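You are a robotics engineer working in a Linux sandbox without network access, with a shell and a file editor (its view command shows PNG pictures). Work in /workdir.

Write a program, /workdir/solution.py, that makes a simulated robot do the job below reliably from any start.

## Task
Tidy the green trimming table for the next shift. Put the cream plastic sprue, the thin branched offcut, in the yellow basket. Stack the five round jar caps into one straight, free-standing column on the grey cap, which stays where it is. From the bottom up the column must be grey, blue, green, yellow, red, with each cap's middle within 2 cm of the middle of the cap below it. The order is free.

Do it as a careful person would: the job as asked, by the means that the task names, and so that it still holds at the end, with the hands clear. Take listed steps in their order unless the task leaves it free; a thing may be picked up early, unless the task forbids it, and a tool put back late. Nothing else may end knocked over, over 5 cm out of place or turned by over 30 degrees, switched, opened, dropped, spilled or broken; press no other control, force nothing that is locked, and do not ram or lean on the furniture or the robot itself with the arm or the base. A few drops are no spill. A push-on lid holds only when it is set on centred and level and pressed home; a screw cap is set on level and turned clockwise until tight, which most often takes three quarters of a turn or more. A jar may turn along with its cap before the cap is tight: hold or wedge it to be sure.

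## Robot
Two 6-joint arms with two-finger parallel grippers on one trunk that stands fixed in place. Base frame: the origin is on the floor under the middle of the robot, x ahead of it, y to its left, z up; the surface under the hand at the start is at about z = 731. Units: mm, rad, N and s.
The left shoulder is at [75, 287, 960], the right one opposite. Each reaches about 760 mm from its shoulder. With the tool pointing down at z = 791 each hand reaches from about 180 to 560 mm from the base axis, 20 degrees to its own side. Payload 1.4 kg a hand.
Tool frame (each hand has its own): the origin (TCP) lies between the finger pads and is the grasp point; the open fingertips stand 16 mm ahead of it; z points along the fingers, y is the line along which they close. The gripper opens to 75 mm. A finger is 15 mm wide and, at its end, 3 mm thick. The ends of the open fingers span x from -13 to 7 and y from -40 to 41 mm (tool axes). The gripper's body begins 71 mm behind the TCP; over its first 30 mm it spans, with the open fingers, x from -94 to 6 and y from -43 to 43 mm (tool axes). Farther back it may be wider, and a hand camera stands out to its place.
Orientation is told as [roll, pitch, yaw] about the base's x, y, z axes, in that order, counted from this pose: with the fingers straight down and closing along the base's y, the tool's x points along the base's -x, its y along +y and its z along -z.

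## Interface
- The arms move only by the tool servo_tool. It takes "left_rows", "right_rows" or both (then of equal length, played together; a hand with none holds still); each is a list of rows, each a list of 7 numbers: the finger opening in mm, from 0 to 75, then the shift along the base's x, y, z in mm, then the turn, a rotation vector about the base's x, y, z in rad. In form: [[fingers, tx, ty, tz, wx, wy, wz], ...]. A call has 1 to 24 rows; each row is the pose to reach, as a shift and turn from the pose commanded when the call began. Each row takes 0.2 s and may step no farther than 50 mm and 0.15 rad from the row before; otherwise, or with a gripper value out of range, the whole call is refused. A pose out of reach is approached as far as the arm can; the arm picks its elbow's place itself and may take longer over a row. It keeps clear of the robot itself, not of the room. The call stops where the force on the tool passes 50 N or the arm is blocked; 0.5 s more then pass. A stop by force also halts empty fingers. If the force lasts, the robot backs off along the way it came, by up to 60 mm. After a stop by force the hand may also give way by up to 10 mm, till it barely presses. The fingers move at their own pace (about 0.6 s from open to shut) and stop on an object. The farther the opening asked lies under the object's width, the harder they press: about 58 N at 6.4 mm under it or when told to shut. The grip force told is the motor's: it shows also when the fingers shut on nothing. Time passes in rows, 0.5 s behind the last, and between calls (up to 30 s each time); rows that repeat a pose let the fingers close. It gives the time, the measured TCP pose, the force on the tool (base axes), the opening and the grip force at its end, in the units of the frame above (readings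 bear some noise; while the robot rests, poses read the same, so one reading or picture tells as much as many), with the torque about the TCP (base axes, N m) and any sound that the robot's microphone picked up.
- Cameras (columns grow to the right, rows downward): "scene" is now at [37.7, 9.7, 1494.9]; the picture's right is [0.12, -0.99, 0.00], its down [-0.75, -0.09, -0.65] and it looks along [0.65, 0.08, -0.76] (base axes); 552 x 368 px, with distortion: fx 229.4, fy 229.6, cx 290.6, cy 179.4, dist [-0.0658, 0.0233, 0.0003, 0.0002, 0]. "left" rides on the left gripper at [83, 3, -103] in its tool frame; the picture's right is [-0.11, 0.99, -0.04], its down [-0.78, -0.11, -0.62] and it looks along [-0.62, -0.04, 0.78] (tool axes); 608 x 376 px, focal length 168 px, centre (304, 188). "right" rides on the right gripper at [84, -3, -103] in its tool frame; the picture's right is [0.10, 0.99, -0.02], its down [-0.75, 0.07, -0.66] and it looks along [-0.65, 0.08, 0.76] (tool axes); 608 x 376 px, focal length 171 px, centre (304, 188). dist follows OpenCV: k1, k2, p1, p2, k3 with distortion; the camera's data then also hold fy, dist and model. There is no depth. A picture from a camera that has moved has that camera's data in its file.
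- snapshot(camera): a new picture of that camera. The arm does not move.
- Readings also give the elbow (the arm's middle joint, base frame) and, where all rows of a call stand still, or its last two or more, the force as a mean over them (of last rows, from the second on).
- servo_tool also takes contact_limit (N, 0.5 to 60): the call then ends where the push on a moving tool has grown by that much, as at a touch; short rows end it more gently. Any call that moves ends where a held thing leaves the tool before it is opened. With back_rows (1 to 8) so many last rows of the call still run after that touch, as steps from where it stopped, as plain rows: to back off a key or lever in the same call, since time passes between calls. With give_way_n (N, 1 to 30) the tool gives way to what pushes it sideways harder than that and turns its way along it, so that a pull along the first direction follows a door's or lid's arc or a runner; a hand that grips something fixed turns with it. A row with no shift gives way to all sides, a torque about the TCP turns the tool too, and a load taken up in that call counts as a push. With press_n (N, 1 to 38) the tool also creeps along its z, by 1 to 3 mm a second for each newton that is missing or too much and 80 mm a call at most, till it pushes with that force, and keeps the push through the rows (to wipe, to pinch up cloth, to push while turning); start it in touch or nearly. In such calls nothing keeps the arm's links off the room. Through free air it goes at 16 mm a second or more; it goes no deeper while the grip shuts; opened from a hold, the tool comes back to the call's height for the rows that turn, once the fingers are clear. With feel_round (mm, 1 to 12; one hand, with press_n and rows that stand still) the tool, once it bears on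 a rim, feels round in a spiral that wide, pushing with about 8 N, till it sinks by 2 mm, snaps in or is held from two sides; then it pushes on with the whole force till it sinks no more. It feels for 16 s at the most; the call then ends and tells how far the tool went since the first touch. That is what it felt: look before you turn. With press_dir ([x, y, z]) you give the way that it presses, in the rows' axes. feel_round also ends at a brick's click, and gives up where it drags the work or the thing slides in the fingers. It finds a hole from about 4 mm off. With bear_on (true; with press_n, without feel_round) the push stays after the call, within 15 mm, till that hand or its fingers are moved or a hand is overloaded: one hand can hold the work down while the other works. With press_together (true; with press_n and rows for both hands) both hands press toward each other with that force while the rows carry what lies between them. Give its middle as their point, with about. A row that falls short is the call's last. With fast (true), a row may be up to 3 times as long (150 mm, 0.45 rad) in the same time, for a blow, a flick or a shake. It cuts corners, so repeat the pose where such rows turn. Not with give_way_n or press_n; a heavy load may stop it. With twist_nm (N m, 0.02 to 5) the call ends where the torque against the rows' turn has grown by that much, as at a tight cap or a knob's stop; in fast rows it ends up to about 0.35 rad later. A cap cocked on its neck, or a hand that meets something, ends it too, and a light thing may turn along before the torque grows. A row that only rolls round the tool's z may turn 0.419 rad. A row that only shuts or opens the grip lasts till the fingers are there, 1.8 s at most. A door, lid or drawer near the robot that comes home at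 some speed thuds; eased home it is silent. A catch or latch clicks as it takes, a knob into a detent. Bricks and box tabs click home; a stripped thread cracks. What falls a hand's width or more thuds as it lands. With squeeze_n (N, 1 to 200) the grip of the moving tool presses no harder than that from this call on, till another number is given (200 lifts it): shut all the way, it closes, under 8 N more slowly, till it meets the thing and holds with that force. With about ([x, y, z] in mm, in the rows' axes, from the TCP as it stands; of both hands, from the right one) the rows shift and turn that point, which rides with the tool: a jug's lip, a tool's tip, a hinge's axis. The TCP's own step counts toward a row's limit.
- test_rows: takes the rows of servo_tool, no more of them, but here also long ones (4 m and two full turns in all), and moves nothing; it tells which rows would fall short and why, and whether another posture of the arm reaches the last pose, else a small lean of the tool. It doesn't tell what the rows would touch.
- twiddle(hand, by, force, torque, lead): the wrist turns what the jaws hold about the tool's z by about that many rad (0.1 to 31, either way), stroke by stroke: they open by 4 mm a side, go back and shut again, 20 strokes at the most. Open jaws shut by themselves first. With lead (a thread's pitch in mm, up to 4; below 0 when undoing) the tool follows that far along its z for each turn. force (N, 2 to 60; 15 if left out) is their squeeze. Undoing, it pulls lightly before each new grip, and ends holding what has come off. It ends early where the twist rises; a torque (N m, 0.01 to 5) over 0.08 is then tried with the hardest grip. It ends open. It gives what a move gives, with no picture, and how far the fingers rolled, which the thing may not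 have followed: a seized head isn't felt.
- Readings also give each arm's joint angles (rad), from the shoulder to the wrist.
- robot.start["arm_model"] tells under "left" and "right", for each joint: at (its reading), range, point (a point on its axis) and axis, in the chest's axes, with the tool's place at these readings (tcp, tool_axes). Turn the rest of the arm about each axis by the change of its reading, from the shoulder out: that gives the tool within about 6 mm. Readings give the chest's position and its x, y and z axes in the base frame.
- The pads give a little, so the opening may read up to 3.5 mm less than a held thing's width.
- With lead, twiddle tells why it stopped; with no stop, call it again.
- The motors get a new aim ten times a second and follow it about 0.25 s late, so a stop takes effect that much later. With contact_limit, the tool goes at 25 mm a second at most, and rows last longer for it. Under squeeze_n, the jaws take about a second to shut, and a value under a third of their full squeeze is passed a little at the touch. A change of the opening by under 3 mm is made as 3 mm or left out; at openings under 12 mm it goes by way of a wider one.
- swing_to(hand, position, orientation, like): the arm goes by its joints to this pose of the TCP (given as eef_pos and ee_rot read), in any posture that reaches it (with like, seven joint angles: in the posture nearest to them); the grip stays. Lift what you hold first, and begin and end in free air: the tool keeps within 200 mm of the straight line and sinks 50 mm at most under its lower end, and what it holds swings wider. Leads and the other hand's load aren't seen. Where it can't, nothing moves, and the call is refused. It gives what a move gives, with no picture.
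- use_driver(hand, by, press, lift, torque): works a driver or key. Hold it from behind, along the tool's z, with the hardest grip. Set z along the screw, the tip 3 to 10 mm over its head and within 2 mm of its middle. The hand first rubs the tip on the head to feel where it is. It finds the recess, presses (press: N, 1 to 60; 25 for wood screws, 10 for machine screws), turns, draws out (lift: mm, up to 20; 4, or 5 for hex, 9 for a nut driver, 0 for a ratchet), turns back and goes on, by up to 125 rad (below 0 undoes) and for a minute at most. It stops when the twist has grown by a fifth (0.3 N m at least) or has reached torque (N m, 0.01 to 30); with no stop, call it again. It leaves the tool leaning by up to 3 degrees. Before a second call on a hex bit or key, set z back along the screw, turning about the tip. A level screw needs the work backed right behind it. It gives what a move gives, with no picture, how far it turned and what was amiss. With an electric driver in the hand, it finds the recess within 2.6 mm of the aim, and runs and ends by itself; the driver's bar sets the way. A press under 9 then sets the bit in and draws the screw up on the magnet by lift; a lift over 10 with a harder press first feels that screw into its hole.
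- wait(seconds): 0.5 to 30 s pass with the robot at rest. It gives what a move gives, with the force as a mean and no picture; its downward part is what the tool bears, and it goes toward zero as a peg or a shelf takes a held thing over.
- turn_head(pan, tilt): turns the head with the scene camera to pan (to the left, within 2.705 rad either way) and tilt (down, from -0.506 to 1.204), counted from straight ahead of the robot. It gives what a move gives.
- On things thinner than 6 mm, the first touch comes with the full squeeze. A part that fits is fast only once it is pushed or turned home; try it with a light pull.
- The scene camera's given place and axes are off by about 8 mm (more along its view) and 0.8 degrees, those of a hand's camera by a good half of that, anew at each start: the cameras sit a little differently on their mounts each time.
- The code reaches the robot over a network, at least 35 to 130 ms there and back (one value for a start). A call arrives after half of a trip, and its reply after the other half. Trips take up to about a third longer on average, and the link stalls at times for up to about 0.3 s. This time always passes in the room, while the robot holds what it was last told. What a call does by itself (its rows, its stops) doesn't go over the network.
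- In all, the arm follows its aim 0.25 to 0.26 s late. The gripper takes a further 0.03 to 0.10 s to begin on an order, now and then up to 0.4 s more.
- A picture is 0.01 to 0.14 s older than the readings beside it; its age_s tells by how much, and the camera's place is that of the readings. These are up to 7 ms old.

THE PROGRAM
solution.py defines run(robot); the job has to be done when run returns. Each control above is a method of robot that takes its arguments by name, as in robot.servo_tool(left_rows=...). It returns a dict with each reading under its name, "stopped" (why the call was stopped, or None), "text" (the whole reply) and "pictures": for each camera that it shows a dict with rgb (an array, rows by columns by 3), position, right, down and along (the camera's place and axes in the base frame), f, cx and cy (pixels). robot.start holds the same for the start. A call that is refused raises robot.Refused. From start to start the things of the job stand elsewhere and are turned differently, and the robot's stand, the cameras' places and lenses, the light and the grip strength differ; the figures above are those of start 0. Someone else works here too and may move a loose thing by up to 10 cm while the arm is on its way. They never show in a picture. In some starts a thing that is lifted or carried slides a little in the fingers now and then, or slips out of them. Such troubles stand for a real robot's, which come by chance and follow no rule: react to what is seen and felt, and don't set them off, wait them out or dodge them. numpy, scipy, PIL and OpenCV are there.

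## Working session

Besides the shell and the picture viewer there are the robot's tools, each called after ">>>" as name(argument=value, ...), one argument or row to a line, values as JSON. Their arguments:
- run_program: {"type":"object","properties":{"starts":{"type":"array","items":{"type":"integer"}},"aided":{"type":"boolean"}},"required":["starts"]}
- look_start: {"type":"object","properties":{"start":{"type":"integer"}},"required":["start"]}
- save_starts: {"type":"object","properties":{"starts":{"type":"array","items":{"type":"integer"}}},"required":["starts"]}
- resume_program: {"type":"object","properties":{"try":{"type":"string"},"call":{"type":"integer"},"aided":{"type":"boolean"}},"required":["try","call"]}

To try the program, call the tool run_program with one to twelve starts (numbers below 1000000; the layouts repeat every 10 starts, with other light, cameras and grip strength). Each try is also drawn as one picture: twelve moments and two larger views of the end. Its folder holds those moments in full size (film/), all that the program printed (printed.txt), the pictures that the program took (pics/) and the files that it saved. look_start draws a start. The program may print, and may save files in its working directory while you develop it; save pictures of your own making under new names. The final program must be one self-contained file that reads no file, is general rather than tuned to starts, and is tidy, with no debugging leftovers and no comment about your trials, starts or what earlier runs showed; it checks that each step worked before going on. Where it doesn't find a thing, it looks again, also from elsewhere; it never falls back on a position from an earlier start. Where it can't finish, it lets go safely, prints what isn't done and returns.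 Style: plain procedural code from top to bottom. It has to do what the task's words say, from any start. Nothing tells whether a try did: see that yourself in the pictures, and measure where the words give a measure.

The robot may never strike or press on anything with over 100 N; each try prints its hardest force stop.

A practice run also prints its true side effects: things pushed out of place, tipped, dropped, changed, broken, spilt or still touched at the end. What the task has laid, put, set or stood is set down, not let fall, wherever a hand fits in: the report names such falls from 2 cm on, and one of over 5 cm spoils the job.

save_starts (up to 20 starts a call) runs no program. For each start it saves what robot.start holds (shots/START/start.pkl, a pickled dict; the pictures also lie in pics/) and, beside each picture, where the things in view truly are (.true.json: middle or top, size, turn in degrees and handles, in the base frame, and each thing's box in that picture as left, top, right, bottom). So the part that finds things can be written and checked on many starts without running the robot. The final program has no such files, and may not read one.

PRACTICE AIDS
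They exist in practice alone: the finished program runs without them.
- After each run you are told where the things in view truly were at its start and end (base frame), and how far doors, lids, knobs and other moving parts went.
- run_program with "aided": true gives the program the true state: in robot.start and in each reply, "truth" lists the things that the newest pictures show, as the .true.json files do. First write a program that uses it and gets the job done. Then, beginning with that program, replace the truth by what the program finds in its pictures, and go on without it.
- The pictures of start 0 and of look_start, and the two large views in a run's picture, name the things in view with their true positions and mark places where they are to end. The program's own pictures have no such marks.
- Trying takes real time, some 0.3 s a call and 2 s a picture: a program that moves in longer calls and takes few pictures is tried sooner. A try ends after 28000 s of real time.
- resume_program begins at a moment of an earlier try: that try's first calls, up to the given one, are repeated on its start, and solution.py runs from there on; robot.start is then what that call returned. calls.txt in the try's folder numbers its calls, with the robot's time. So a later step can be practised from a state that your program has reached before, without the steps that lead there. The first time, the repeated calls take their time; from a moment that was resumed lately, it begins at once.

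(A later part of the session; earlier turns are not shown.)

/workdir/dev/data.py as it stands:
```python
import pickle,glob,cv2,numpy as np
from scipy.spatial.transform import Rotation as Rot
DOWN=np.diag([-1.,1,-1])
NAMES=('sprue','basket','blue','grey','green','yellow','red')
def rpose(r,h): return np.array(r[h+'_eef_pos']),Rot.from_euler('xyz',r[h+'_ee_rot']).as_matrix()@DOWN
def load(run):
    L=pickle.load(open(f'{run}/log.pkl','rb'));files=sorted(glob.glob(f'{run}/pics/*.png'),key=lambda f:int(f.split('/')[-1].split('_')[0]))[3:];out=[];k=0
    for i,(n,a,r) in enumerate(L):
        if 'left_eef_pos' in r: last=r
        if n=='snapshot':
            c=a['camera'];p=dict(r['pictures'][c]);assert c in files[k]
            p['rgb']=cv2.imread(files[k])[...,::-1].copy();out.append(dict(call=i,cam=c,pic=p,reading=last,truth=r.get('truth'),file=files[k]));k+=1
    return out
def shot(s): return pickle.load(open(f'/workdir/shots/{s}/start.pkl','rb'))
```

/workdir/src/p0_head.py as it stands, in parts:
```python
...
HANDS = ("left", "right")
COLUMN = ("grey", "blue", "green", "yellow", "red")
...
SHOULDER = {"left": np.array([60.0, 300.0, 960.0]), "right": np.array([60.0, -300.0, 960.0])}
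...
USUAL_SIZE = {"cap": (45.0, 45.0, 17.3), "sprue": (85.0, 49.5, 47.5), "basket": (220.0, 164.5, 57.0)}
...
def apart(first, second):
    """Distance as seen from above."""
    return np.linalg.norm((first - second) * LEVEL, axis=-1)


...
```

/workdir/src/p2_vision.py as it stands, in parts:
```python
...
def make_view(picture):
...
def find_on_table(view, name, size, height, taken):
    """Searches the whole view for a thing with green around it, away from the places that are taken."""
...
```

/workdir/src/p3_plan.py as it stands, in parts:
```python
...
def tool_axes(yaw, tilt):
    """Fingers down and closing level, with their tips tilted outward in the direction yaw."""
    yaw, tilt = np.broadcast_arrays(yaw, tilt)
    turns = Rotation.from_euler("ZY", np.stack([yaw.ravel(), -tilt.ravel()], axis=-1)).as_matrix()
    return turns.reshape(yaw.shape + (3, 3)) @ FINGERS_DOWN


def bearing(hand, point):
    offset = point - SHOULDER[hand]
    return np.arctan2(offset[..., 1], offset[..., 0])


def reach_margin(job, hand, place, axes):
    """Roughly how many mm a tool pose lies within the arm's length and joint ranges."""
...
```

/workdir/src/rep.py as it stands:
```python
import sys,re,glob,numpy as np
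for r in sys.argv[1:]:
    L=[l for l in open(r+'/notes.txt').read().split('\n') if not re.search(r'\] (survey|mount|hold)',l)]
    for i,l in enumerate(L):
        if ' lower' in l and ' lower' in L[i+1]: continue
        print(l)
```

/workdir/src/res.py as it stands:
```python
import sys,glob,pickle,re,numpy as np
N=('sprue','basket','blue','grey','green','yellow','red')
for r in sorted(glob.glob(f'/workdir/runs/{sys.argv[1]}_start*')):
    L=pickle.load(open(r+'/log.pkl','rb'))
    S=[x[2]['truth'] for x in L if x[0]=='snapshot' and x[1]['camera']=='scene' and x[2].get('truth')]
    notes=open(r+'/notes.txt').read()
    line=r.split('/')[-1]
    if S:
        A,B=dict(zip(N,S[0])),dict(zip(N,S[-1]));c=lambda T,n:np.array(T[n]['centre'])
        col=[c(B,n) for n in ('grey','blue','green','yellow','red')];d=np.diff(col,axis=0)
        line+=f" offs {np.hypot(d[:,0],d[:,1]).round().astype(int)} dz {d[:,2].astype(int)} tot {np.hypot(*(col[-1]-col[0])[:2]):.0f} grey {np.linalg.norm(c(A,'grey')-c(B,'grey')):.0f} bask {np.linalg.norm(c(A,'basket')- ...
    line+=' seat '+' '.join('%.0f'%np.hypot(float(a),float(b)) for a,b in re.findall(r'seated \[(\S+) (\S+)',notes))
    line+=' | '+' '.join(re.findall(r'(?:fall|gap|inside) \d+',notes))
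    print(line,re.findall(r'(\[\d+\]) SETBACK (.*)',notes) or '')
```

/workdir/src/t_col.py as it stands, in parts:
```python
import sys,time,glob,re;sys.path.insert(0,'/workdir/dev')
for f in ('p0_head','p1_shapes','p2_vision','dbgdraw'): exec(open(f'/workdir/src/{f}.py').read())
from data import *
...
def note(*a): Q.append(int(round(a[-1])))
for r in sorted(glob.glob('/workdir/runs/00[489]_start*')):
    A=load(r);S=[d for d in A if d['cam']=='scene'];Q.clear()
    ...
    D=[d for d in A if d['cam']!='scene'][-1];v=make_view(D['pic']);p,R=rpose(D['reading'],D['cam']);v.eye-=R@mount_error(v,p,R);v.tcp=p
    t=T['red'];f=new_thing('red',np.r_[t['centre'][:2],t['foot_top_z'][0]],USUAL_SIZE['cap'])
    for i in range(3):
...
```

```bash
cd /workdir/src && python res.py 009; python res.py 008; python - <<'E'
import sys,glob;sys.path.insert(0,'/workdir/dev')
from data import *
ims=[]
for r in ['008_start10','009_start11','009_start12','009_start13','009_start14','009_start15','009_start16','004_start7','006_start8','006_start9']:
    A=load('/workdir/runs/'+r);S=[d for d in A if d['cam']=='scene']
    ims.append(S[0]['pic']['rgb'][40:300,80:480,::-1])
ims+= [0*ims[0]]*2
cv2.imwrite('/workdir/dev/m1.png',np.vstack([np.hstack(ims[i:i+4]) for i in (0,4,8)]))
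E
grep -h survey ../runs/009_start13/notes.txt | grep -v basket | head -60
```

```text
009_start11 offs [4 1 3 3] dz [17 17 17 18] tot 7 grey 1 bask 0 spr [-12  21  -1] seat 2 1 2 1 | gap 17 inside 31 fall 4 
009_start12 offs [2 0 1 3] dz [18 18 18 18] tot 6 grey 1 bask 0 spr [-35 -19   0] seat 0 0 1 1 | gap 19 inside 27 fall 22 
009_start13 offs [3 3 0 3] dz [17 17 17 17] tot 4 grey 1 bask 0 spr [-38  15  -4] seat 3 2 1 2 | gap 22 inside 32 fall 2 [('[59]', 'the left hand does not see the blue thing where it was')]
009_start14 offs [1 1 2 3] dz [17 17 17 17] tot 4 grey 1 bask 1 spr [-19  -3  -2] seat 2 2 1 2 | gap 15 inside 28 fall 10 
009_start15 offs [3 2 1 4] dz [17 17 17 17] tot 8 grey 0 bask 0 spr [13 14 -3] seat 1 1 1 2 | gap 22 inside 28 fall 2 
009_start16 offs [4 2 2 4] dz [17 18 18 18] tot 8 grey 1 bask 0 spr [-32  32  -4] seat 3 2 2 2 | gap 21 inside 29 fall 12 
008_start10 offs [8 6 4 1] dz [17 18 17 17] tot 16 grey 1 bask 0 spr [-27  -5  -4] seat 7 5 3 5 5 | gap 19 inside 31 fall 15 
008_start12 offs [ 9 12  9  1] dz [18 18 18 18] tot 24 grey 1 bask 0 spr [-39 -17   0] seat 4 6 5 15 8 | gap 19 inside 21 fall 25 
[4] survey grey [470.0 80.6 735.0] 45.2 q 61.0
[4] survey blue [527.1 139.5 735.0] 42.8 q 79.5
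[4] survey green [343.5 -30.0 735.0] 45.6 q 52.9
[4] survey yellow [333.3 -103.2 735.0] 41.0 q 79.1
[4] survey red [420.7 -215.5 735.0] 41.8 q 78.8
[4] survey sprue [456.7 -66.4 735.0] 78.9 q 35.1
[14] survey grey [474.3 81.3 727.9] 45.7 q 59.9
[14] survey blue [532.0 140.7 727.9] 43.3 q 78.6
[14] survey green [346.5 -30.4 727.9] 45.7 q 53.5
[14] survey yellow [336.1 -104.2 727.9] 41.5 q 79.1
[14] survey red [424.6 -217.6 727.9] 42.1 q 78.8
[14] survey sprue [460.8 -66.9 727.9] 79.3 q 35.8
[16] survey grey [474.3 81.2 727.9] 45.6 q 60.9
[16] survey blue [531.8 140.8 727.9] 43.1 q 79.4
[16] survey green [346.1 -30.3 727.9] 45.4 q 52.8
[16] survey yellow [336.3 -104.4 727.9] 41.4 q 79.8
[16] survey red [424.7 -217.5 727.9] 42.1 q 78.0
[16] survey sprue [460.7 -67.0 727.9] 79.3 q 36.0
[55] survey grey [474.3 81.8 727.9] 45.6 q 59.5
[55] survey blue [532.1 140.7 727.9] 43.2 q 79.4
[55] survey green [346.4 -30.2 727.9] 45.6 q 54.0
[55] survey yellow [336.2 -104.3 727.9] 41.4 q 79.3
[55] survey red [424.5 -217.5 727.9] 42.3 q 78.3
[64] survey grey [474.2 81.7 727.9] 45.7 q 60.3
[64] survey blue [604.9 169.2 727.9] 43.4 q 81.5
[64] survey green [346.3 -30.1 727.9] 45.6 q 54.6
[64] survey yellow [336.2 -104.3 727.9] 41.4 q 79.3
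[64] survey red [424.7 -217.5 727.9] 42.2 q 79.1
[74] survey grey [474.3 81.6 727.9] 45.7 q 59.9
[74] survey blue [604.9 169.1 727.9] 43.4 q 81.7
[74] survey green [346.3 -30.6 727.9] 45.7 q 54.3
[74] survey yellow [336.2 -104.3 727.9] 41.4 q 79.5
[74] survey red [424.5 -217.5 727.9] 42.2 q 79.0
[76] survey grey [474.3 81.8 727.9] 45.6 q 59.8
[76] survey blue [604.9 169.2 727.9] 43.4 q 81.6
[76] survey green [346.5 -30.4 727.9] 45.9 q 54.0
[76] survey yellow [336.2 -104.3 727.9] 41.4 q 79.5
[76] survey red [424.5 -217.5 727.9] 42.2 q 78.8
[112] survey blue [474.7 82.9 745.2] 43.2 q 74.9
[112] survey green [346.4 -30.3 727.9] 45.6 q 53.8
[112] survey yellow [336.2 -104.4 727.9] 41.5 q 79.3
[112] survey red [424.6 -217.6 727.9] 42.1 q 78.6
[148] survey green [475.8 86.0 762.5] 41.1 q 49.4
[148] survey yellow [336.2 -104.2 727.9] 41.5 q 78.4
[148] survey red [424.6 -217.6 727.9] 42.0 q 78.8
[187] survey yellow [472.7 85.6 779.8] 44.2 q 59.4
[187] survey red [424.5 -217.5 727.9] 42.2 q 78.8
```

View /workdir/dev/m1.png

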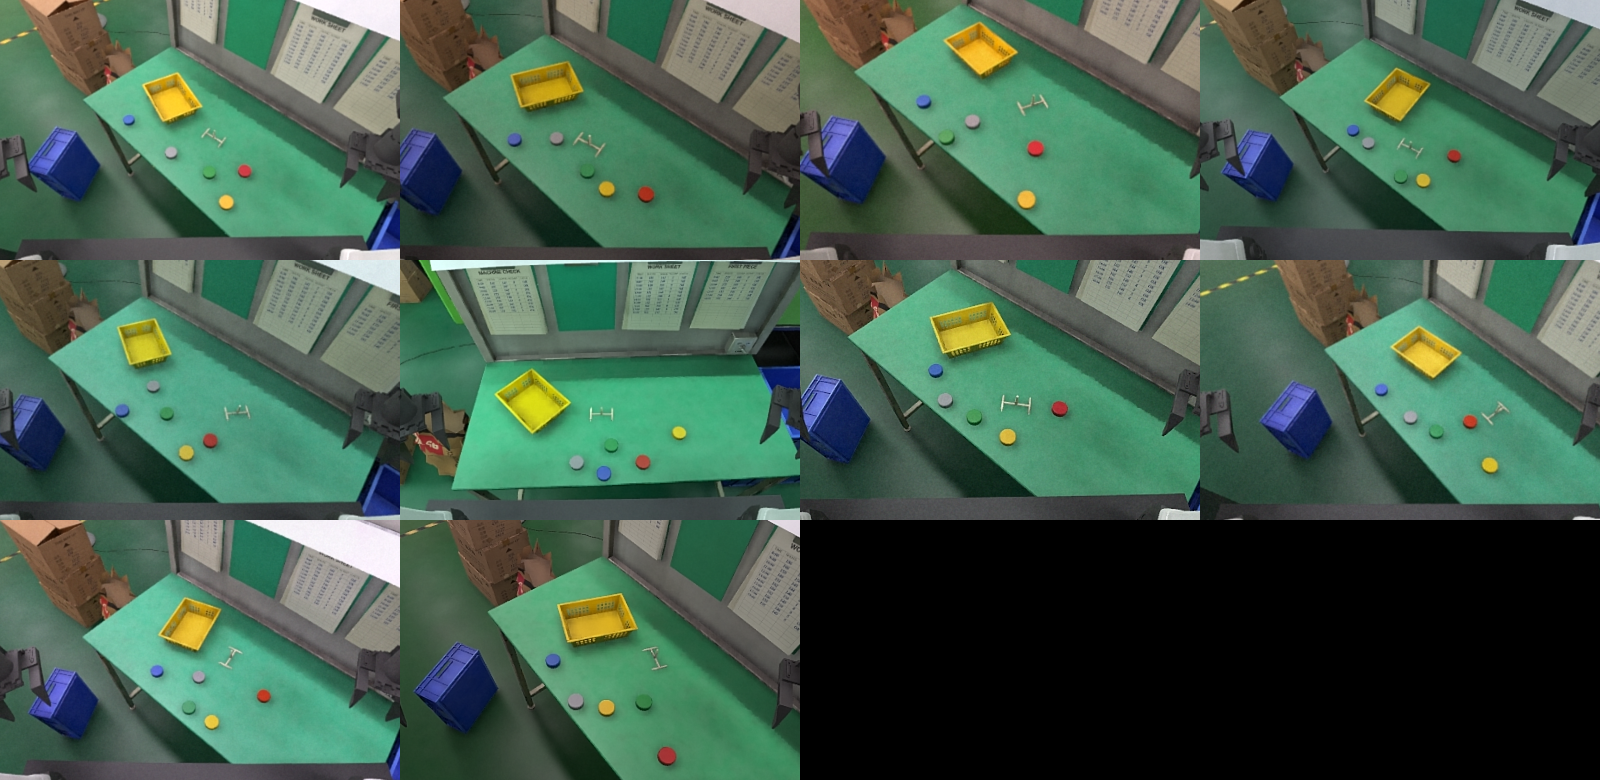

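```bash
cd /workdir/src && cat > t_lean.py <<'E'
import sys,time,glob,re;sys.path.insert(0,'/workdir/dev')
for f in ('p0_head','p1_shapes','p2_vision','dbgdraw'): exec(open(f'/workdir/src/{f}.py').read())
from data import *
def note(*a): pass
from multiprocessing import Pool
def one(r):
    A=load(r);S=[d for d in A if d['cam']=='scene'];out=[];seen=set()
    for D in S:
        T=dict(zip(NAMES,D['truth']));tab=T['grey']['foot_top_z'][0]
        n=1+sum(T[c]['foot_top_z'][0]>tab+8 for c in COLUMN)
        if n in seen: continue
        seen.add(n);v=make_view(D['pic'])
        F=[find_on_table(v,COLUMN[l],USUAL_SIZE['cap'],tab+l*17.3,[]) for l in range(n)]
        if n==1: foot=F[0].place;tfoot=np.array(T['grey']['centre']);continue
        e=(F[-1].place-foot)[:2]-(np.array(T[COLUMN[n-1]]['centre'])-tfoot)[:2]
        out.append(f"{e.round().astype(int)} q{F[-1].quality*100:.0f} low{[int(f.quality*100) for f in F[:-1]]}".replace(', ',' '))
    return r[-11:]+' '+' | '.join(out)
with Pool(4) as p: print('\n'.join(p.map(one,sorted(glob.glob('/workdir/runs/00[489]_start*')))))
E
nproc; time python t_lean.py
```

```text
2
/004_start0 [-1  2] q70 low[24] | [6 1] q48 low[23 14] | [4 2] q71 low[25 13 27] | [1 2] q62 low[23 14 22 19]
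/004_start2 [2 0] q77 low[21] | [ 3 -1] q54 low[21 15] | [ 1 -1] q65 low[26 15 27] | [4 0] q77 low[21 10 27 23]
/004_start3 [3 0] q73 low[26] | [5 0] q48 low[27 14] | [7 1] q70 low[30 11 16] | [2 0] q51 low[25 13 22 21]
/004_start7 [2 0] q70 low[16] | [3 0] q51 low[16 12] | [0 1] q57 low[15 14 18] | [1 2] q72 low[15 13 24 34]
008_start10 [2 1] q69 low[13] | [5 0] q51 low[13 16] | [6 1] q71 low[15 12 23] | [2 0] q76 low[17 17 24 23]
008_start12 [2 1] q67 low[20] | [2 0] q57 low[22 11] | [3 0] q75 low[22 10 16] | [2 1] q78 low[19 13 21 18]
009_start11 [2 0] q76 low[18] | [3 0] q45 low[15 13] | [1 0] q66 low[15 15 18] | [ 0 -1] q71 low[16 14 16 18]
009_start12 [1 1] q64 low[15] | [1 1] q56 low[11 10] | [2 1] q75 low[12 18 25] | [3 1] q77 low[15 11 26 23]
009_start13 [2 1] q74 low[28] | [5 1] q50 low[28 14] | [0 0] q59 low[29 12 18] | [2 1] q75 low[27 16 23 19]
009_start14 [-1  0] q69 low[34] | [3 0] q51 low[22 13] | [0 0] q62 low[20 17 25] | [ 1 -1] q74 low[26 14 27 20]
009_start15 [3 1] q74 low[18] | [3 2] q59 low[23 9] | [3 2] q76 low[25 8 24] | [2 1] q72 low[25 8 18 24]
009_start16 [0 1] q74 low[22] | [1 0] q58 low[16 13] | [0 1] q74 low[24 14 21] | [1 1] q77 low[25 15 27 27]
real	1m9.616s
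user	2m0.573s
sys	0m14.909s
```

```bash
cd /workdir/runs && for r in 006* 008* 009*; do echo $r $(grep -hE '\] (sprue|plan|offset)' $r/notes.txt | sed -E 's/^\[[0-9]+\] //; s/ lean.*//; s/tilt //; s/plan //' | uniq | tr '\n' ';') $(grep -h '] hold' $r/notes.txt | awk '{print $3}' | sort -n | sed -n '1p;$p'); done; cat ../src/t_plan.py
```

```text
006_start1 sprue;
006_start4 sprue;
006_start5 sprue;
006_start6 sprue;
006_start8 sprue;
006_start9 sprue;
008_start10 offset left [19.3 0.0 0.0];sprue left 653.6 50.0 46.0;blue left 32.0 94.8;green left 20.0 100.0;yellow left 20.0 100.0;red right 32.0 94.8;offset right [12.0 -12.1 4.0];red right 30.0 95.6; 5.9 45.5
008_start12 offset left [-9.3 8.9 0.0];sprue left 719.7 50.0 48.0;blue left 20.0 100.0;green left 20.0 100.0;yellow left 20.0 100.0;red left 20.0 100.0; 6.5 43.9
009_start11 offset left [-1.6 -7.0 0.0];sprue left 657.9 50.0 48.0;blue left 20.0 100.0;green left 20.0 100.0;yellow left 20.0 100.0;red left 28.0 96.5; 6.7 45.2
009_start12 offset left [-12.1 8.0 0.0];sprue left 718.3 50.0 48.0;blue left 20.0 100.0;green left 20.0 100.0;yellow left 20.0 100.0;red left 20.0 100.0; 6.2 43.9
009_start13 offset right [17.2 14.6 0.0];sprue right 653.2 50.0 44.0;blue left 20.0 100.0;blue left 22.0 99.1;offset left [6.6 -6.8 2.3];blue left 26.0 97.4;green left 20.0 100.0;yellow left 20.0 100.0;red right 28.0 96.1; 5.4 44.8
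009_start14 offset left [3.7 -12.8 0.0];sprue left 676.9 50.0 46.0;blue left 24.0 98.3;green left 24.0 98.3;yellow left 24.0 97.9;red left 26.0 97.4; 5.2 44.4
009_start15 offset left [1.4 -19.5 0.0];sprue left 539.8 33.8 34.0;blue left 20.0 100.0;green left 20.0 100.0;yellow right 20.0 100.0;offset right [5.3 -1.7 -7.1];yellow right 20.0 100.0;red left 20.0 100.0; 5.9 44.1
009_start16 offset left [-25.1 -23.5 0.0];sprue left 676.1 50.0 48.0;blue left 20.0 100.0;green left 20.0 100.0;yellow left 20.0 100.0;red right 36.0 92.7;offset right [-18.0 -5.6 -15.1];red right 32.0 94.8; 6.3 44.8
import sys,time,glob,json;sys.path.insert(0,'/workdir/dev')
for f in sorted(glob.glob('/workdir/src/p?_*.py')): exec(open(f).read())
from data import *
def note(*a): print(*[np.round(x).astype(int) if isinstance(x,(np.ndarray,float,np.floating)) else x for x in a],end=' ')
def mkjob(s,lean):
    r=glob.glob(f'/workdir/runs/00[46]_start{s}')[0]
    T=dict(zip(NAMES,load(r)[0]['truth']))
    job=SimpleNamespace(lean=dict.fromkeys(HANDS,turned(np.radians([0,lean,0]))),offset={},built=1,load=None,cap_size=np.array(USUAL_SIZE['cap']))
    job.things={n:new_thing(n,np.r_[t['centre'][:2],t['foot_top_z'][0]],t['size'],turned(UP*np.radians(t['yaw']))) for n,t in T.items()}
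    job.table=job.things['grey'].place[2]
    return job
if __name__=='__main__':
  for s in range(10):
    for lean in (-4,0):
        job=mkjob(s,lean)
        far = {hand: max(apart(expected(job, hand, "basket").place, SHOULDER[hand]) - 50,apart(expected(job, hand, "sprue").place, SHOULDER[hand]) + 20) for hand in HANDS}
        hand=min(HANDS,key=far.get);sp=job.things['sprue']
        options, merit = grip_options(job, hand, sp, obstacles(job, hand, ["sprue"]))
        axes = options[(merit - 25 * abs(TILTS - .85)).argmax()]
        held=changed(sp,place=(sp.place-grip_point(sp,axes))@axes,axes=axes.T@sp.axes)
        t0=time.time();note(s,lean,hand,far[hand],'pick',np.degrees(np.arccos(-axes[2,2])),max(merit.max(),-99.));plan_drop(job,hand,held,job.things['basket']);print(round(time.time()-t0,1))
```

```bash
cd /workdir/src && python - <<'E'
import sys,glob,json;sys.path.insert(0,'/workdir/dev')
exec(open('p0_head.py').read())
for s in range(10):
    row=[]
    for k in range(4):
        f=[x for x in glob.glob(f'/workdir/shots/{s+10*k}/**/*.true.json',recursive=True) if 'scene' in x][0]
        T=json.load(open(f))
        if s==0 and k==0: print(str(T)[:600])
        T=T if isinstance(T,list) else T['things']
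        if len(T)<7: continue
        row.append(' '.join('%d/%d'%tuple(apart(np.array(T[i]['centre']),SHOULDER[h]) for h in HANDS) for i in (0,1)))
    print(s,' | '.join(row))
E
python rep.py ../runs/009_start12 | head -32
```

```text
{'time_s': 0.0, 'things': [{'name': 'sprue', 'centre': [558.0, -78.0, 754.0], 'size': [82.0, 48.0, 46.0], 'yaw': 54.0, 'tilt': 0, 'foot_top_z': [731.0, 777.0], 'box': [316, 196, 340, 216]}, {'name': 'runner basket', 'centre': [734.0, 93.0, 760.0], 'size': [227.0, 170.0, 59.0], 'yaw': -153.0, 'tilt': 0, 'foot_top_z': [731.0, 789.0], 'box': [284, 168, 320, 188]}, {'name': 'jar closure', 'centre': [644.0, 265.0, 739.0], 'size': [46.0, 46.0, 17.0], 'yaw': -88.0, 'tilt': 0, 'foot_top_z': [731.0, 748.0]}, {'name': 'jar closure', 'centre': [485.0, 84.0, 739.0], 'size': [46.0, 46.0, 17.0], 'yaw': 20.0
0 625/545 705/780 | 625/545 705/780 | 625/545 705/780 | 625/545 705/780
1 576/529 714/801 | 576/529 714/801 | 576/529 714/801 | 576/529 714/801
2 636/568 756/835 | 636/568 756/835 | 636/568 756/835 | 636/568 756/835
3 546/480 707/697 | 545/481 707/697 | 546/480 707/697 | 546/480 707/697
4 653/433 733/837 | 654/434 733/837 | 654/434 733/837 | 654/434 733/837
5 517/525 465/715 | 517/525 465/715 | 517/525 465/715 | 517/525 465/715
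6 562/446 717/754 | 562/446 717/754 | 562/446 717/754 | 562/446 717/754
7 717/418 748/700 | 717/418 748/700 | 717/418 748/700 | 717/418 748/700
8 634/547 674/728 | 634/547 674/729 | 634/547 674/728 | 634/547 674/728
9 725/531 721/708 | 725/531 721/708 | 725/531 721/708 | 725/531 721/708
[6] sight red [416.7 -65.1 768.0] off [-32.3 11.3 33.0] lean [-2.5 -0.1 0.9] q 85.1
[8] sight red [416.6 -64.8 768.2] off [-0.1 0.3 0.2] lean [-0.5 0.6 0.2] q 85.2
[10] sight red [417.5 -65.0 768.6] off [0.9 -0.2 0.3] lean [-0.1 0.6 0.0] q 84.8
[14] offset left [-12.1 8.0 0.0] lean [-3.0 1.1 1.1]
[16] sprue left 718.3 50.0 48.0
[18] sight sprue [585.2 -65.7 761.7] off [5.4 -2.3 -6.9] lean [0.3 -0.6 -0.3] q 57.8
[20] sight sprue [586.2 -65.3 763.0] off [1.0 0.4 1.3] lean [0.0 -0.5 -0.0] q 47.3
[31]    lower [0.5 -0.4 -1.9] lag 7.9 pushed 0.0
[32] picked [27.4 1.8 31.0]
[33] lift 6
[37] load [25.2 -0.4 30.5] off [0.9 -0.7 2.0] up [2.1 -0.0] q 41.4
[37] sight basket [792.7 114.3 765.1] off [-6.6 3.8 -3.5] lean [0.3 -1.3 -0.3] q 61.2
[37] drop gap 19.5 inside 27.1 reach 7.7 fall 22.5 air 10.7 tilt 64.0 yaw 0.0 32 4597
[49]    lower [0.3 0.1 -1.8] lag 10.4 pushed 0.0
[55] plan blue left tilt 20.0 100.0
[57] sight blue [582.6 275.3 766.6] off [-5.4 -5.3 -1.9] lean [0.1 0.2 -0.1] q 85.0
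[59] sight blue [583.4 275.4 767.3] off [0.9 0.1 0.6] lean [0.0 -0.0 -0.0] q 83.7
[69]    lower [0.5 0.1 -0.7] lag 6.4 pushed 0.0
[70] picked [3.3 0.1 19.6]
[73] sight grey [505.5 117.2 770.0] off [-3.4 -2.3 1.5] lean [0.1 -0.6 -0.0] q 69.2
[75] load [2.6 0.1 24.6] off [2.3 -0.8 -4.5] up [-0.0 -0.4] q 73.8
[75] sight grey [505.4 117.5 770.3] off [-0.2 0.3 0.3] lean [0.0 -0.1 -0.0] q 71.1
[87]    lower [0.3 -0.0 -1.5] lag 5.2 pushed 0.0
[90] sight blue [505.1 117.9 786.1] off [-0.3 0.4 -1.5] lean [0.0 0.4 -0.0] q 82.9
[90] seated [-0.3 0.4 15.8]
[93] plan green left tilt 20.0 100.0
[95] sight green [451.2 186.6 766.8] off [-2.8 -5.1 -1.8] lean [0.1 -0.2 -0.0] q 66.3
[97] sight green [451.6 186.7 768.2] off [0.3 0.0 1.4] lean [0.2 -0.4 -0.1] q 65.9
[107]    lower [0.9 -0.2 -0.5] lag 4.1 pushed 0.0
[108] picked [3.7 -0.5 18.9]
[111] sight blue [502.7 118.4 787.1] off [-3.7 -2.7 1.3] lean [-0.1 0.2 0.0] q 83.0
[113] load [3.3 0.5 19.0] off [0.6 0.3 0.1] up [1.3 -0.8] q 61.3
```

```bash
cd /workdir/src && python - <<'E'
import sys,glob,json;sys.path.insert(0,'/workdir/dev')
for f in sorted(glob.glob('p[0-3]_*.py')): exec(open(f).read())
for s in range(10):
    row=[]
    for k in range(2):
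        f=[x for x in glob.glob(f'/workdir/shots/{s+10*k}/**/*.true.json',recursive=True) if 'scene' in x][0]
        T=json.load(open(f))['things']
        row.append(str([int(t['size'][0]) for t in T])+str(T[3]['size'][2])+' '+str(T[3]['foot_top_z'][0]))
    print(s,' | '.join(row))
job=SimpleNamespace(lean=dict.fromkeys(HANDS,np.eye(3)))
for p in ([380,120,965],[360,140,935],[360,140,990],[360,140,890],[400,160,950]):
    p=np.array(p,float);print(p,reach_margin(job,'left',p,tool_axes(bearing('left',p),np.radians([0,5,10,15,20]))).round())
E
cd ../runs; for r in 008* 009*; do echo $r $(grep -h '] hold' $r/notes.txt | awk '$3>20{print $3}' | sort -n | sed -n '1p;$p'); done
```

```text
0 [82, 227, 46, 46, 46, 46, 46]17.0 731.0 | [82, 227, 46, 46, 46, 46, 46]17.0 731.0
1 [91, 226, 46, 46, 46, 46, 46, 214, 214]17.0 720.0 | [91, 226, 46, 46, 46, 46, 46]17.0 720.0
2 [85, 212, 45, 45, 45, 45, 45]18.0 770.0 | [85, 212, 45, 45, 45, 45, 45]18.0 770.0
3 [80, 224, 46, 46, 46, 46, 46]17.0 722.0 | [80, 224, 46, 46, 46, 46, 46]17.0 722.0
008_start10 43.8 45.5
008_start12 43.2 43.9
009_start11 43.9 45.2
009_start12 43.2 43.9
009_start13 44.6 44.8
009_start14 43.7 44.4
009_start15 43.2 44.1
009_start16 44.0 44.8Traceback (most recent call last):
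  File "<stdin>", line 8, in <module>
KeyError: 'size'
```

```bash
cd /workdir/src && python - <<'E'
import sys,glob,json;sys.path.insert(0,'/workdir/dev')
for f in sorted(glob.glob('p[0-3]_*.py')): exec(open(f).read())
for s in range(4,10):
    row=[]
    for k in range(2):
        f=[x for x in glob.glob(f'/workdir/shots/{s+10*k}/**/*.true.json',recursive=True) if 'scene' in x][0]
        T=json.load(open(f))['things'][:7]
        row.append(str([int(t['size'][0]) for t in T])+str(T[3]['size'][2])+' '+str(T[3]['foot_top_z'][0]))
    print(s,' | '.join(row))
job=SimpleNamespace(lean=dict.fromkeys(HANDS,np.eye(3)))
for p in ([380,120,965],[360,140,935],[360,140,990],[360,140,890],[400,160,950]):
    p=np.array(p,float);print(p,reach_margin(job,'left',p,tool_axes(bearing('left',p),np.radians([0,5,10,15,20]))).round())
E
```

```text
4 [79, 213, 46, 46, 46, 46, 46]17.0 733.0 | [79, 213, 46, 46, 46, 46, 46]17.0 733.0
5 [81, 222, 45, 45, 45, 45, 45]17.0 712.0 | [81, 222, 45, 45, 45, 45, 45]17.0 712.0
6 [87, 231, 46, 46, 46, 46, 46]18.0 742.0 | [87, 231, 46, 46, 46, 46, 46]18.0 742.0
7 [81, 210, 45, 45, 45, 45, 45]17.0 731.0 | [81, 210, 45, 45, 45, 45, 45]17.0 731.0
8 [85, 217, 44, 44, 44, 44, 44]17.0 702.0 | [85, 217, 44, 44, 44, 44, 44]17.0 702.0
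9 [81, 227, 46, 46, 46, 46, 46]17.0 731.0 | [81, 227, 46, 46, 46, 46, 46]17.0 731.0
[380. 120. 965.] [13. 31. 49. 67. 85.]
[360. 140. 935.] [ 39.  56.  72.  89. 105.]
[360. 140. 990.] [ 6. 23. 40. 56. 73.]
[360. 140. 890.] [ 64.  81.  98. 115. 132.]
[400. 160. 950.] [22. 40. 58. 76. 94.]
```

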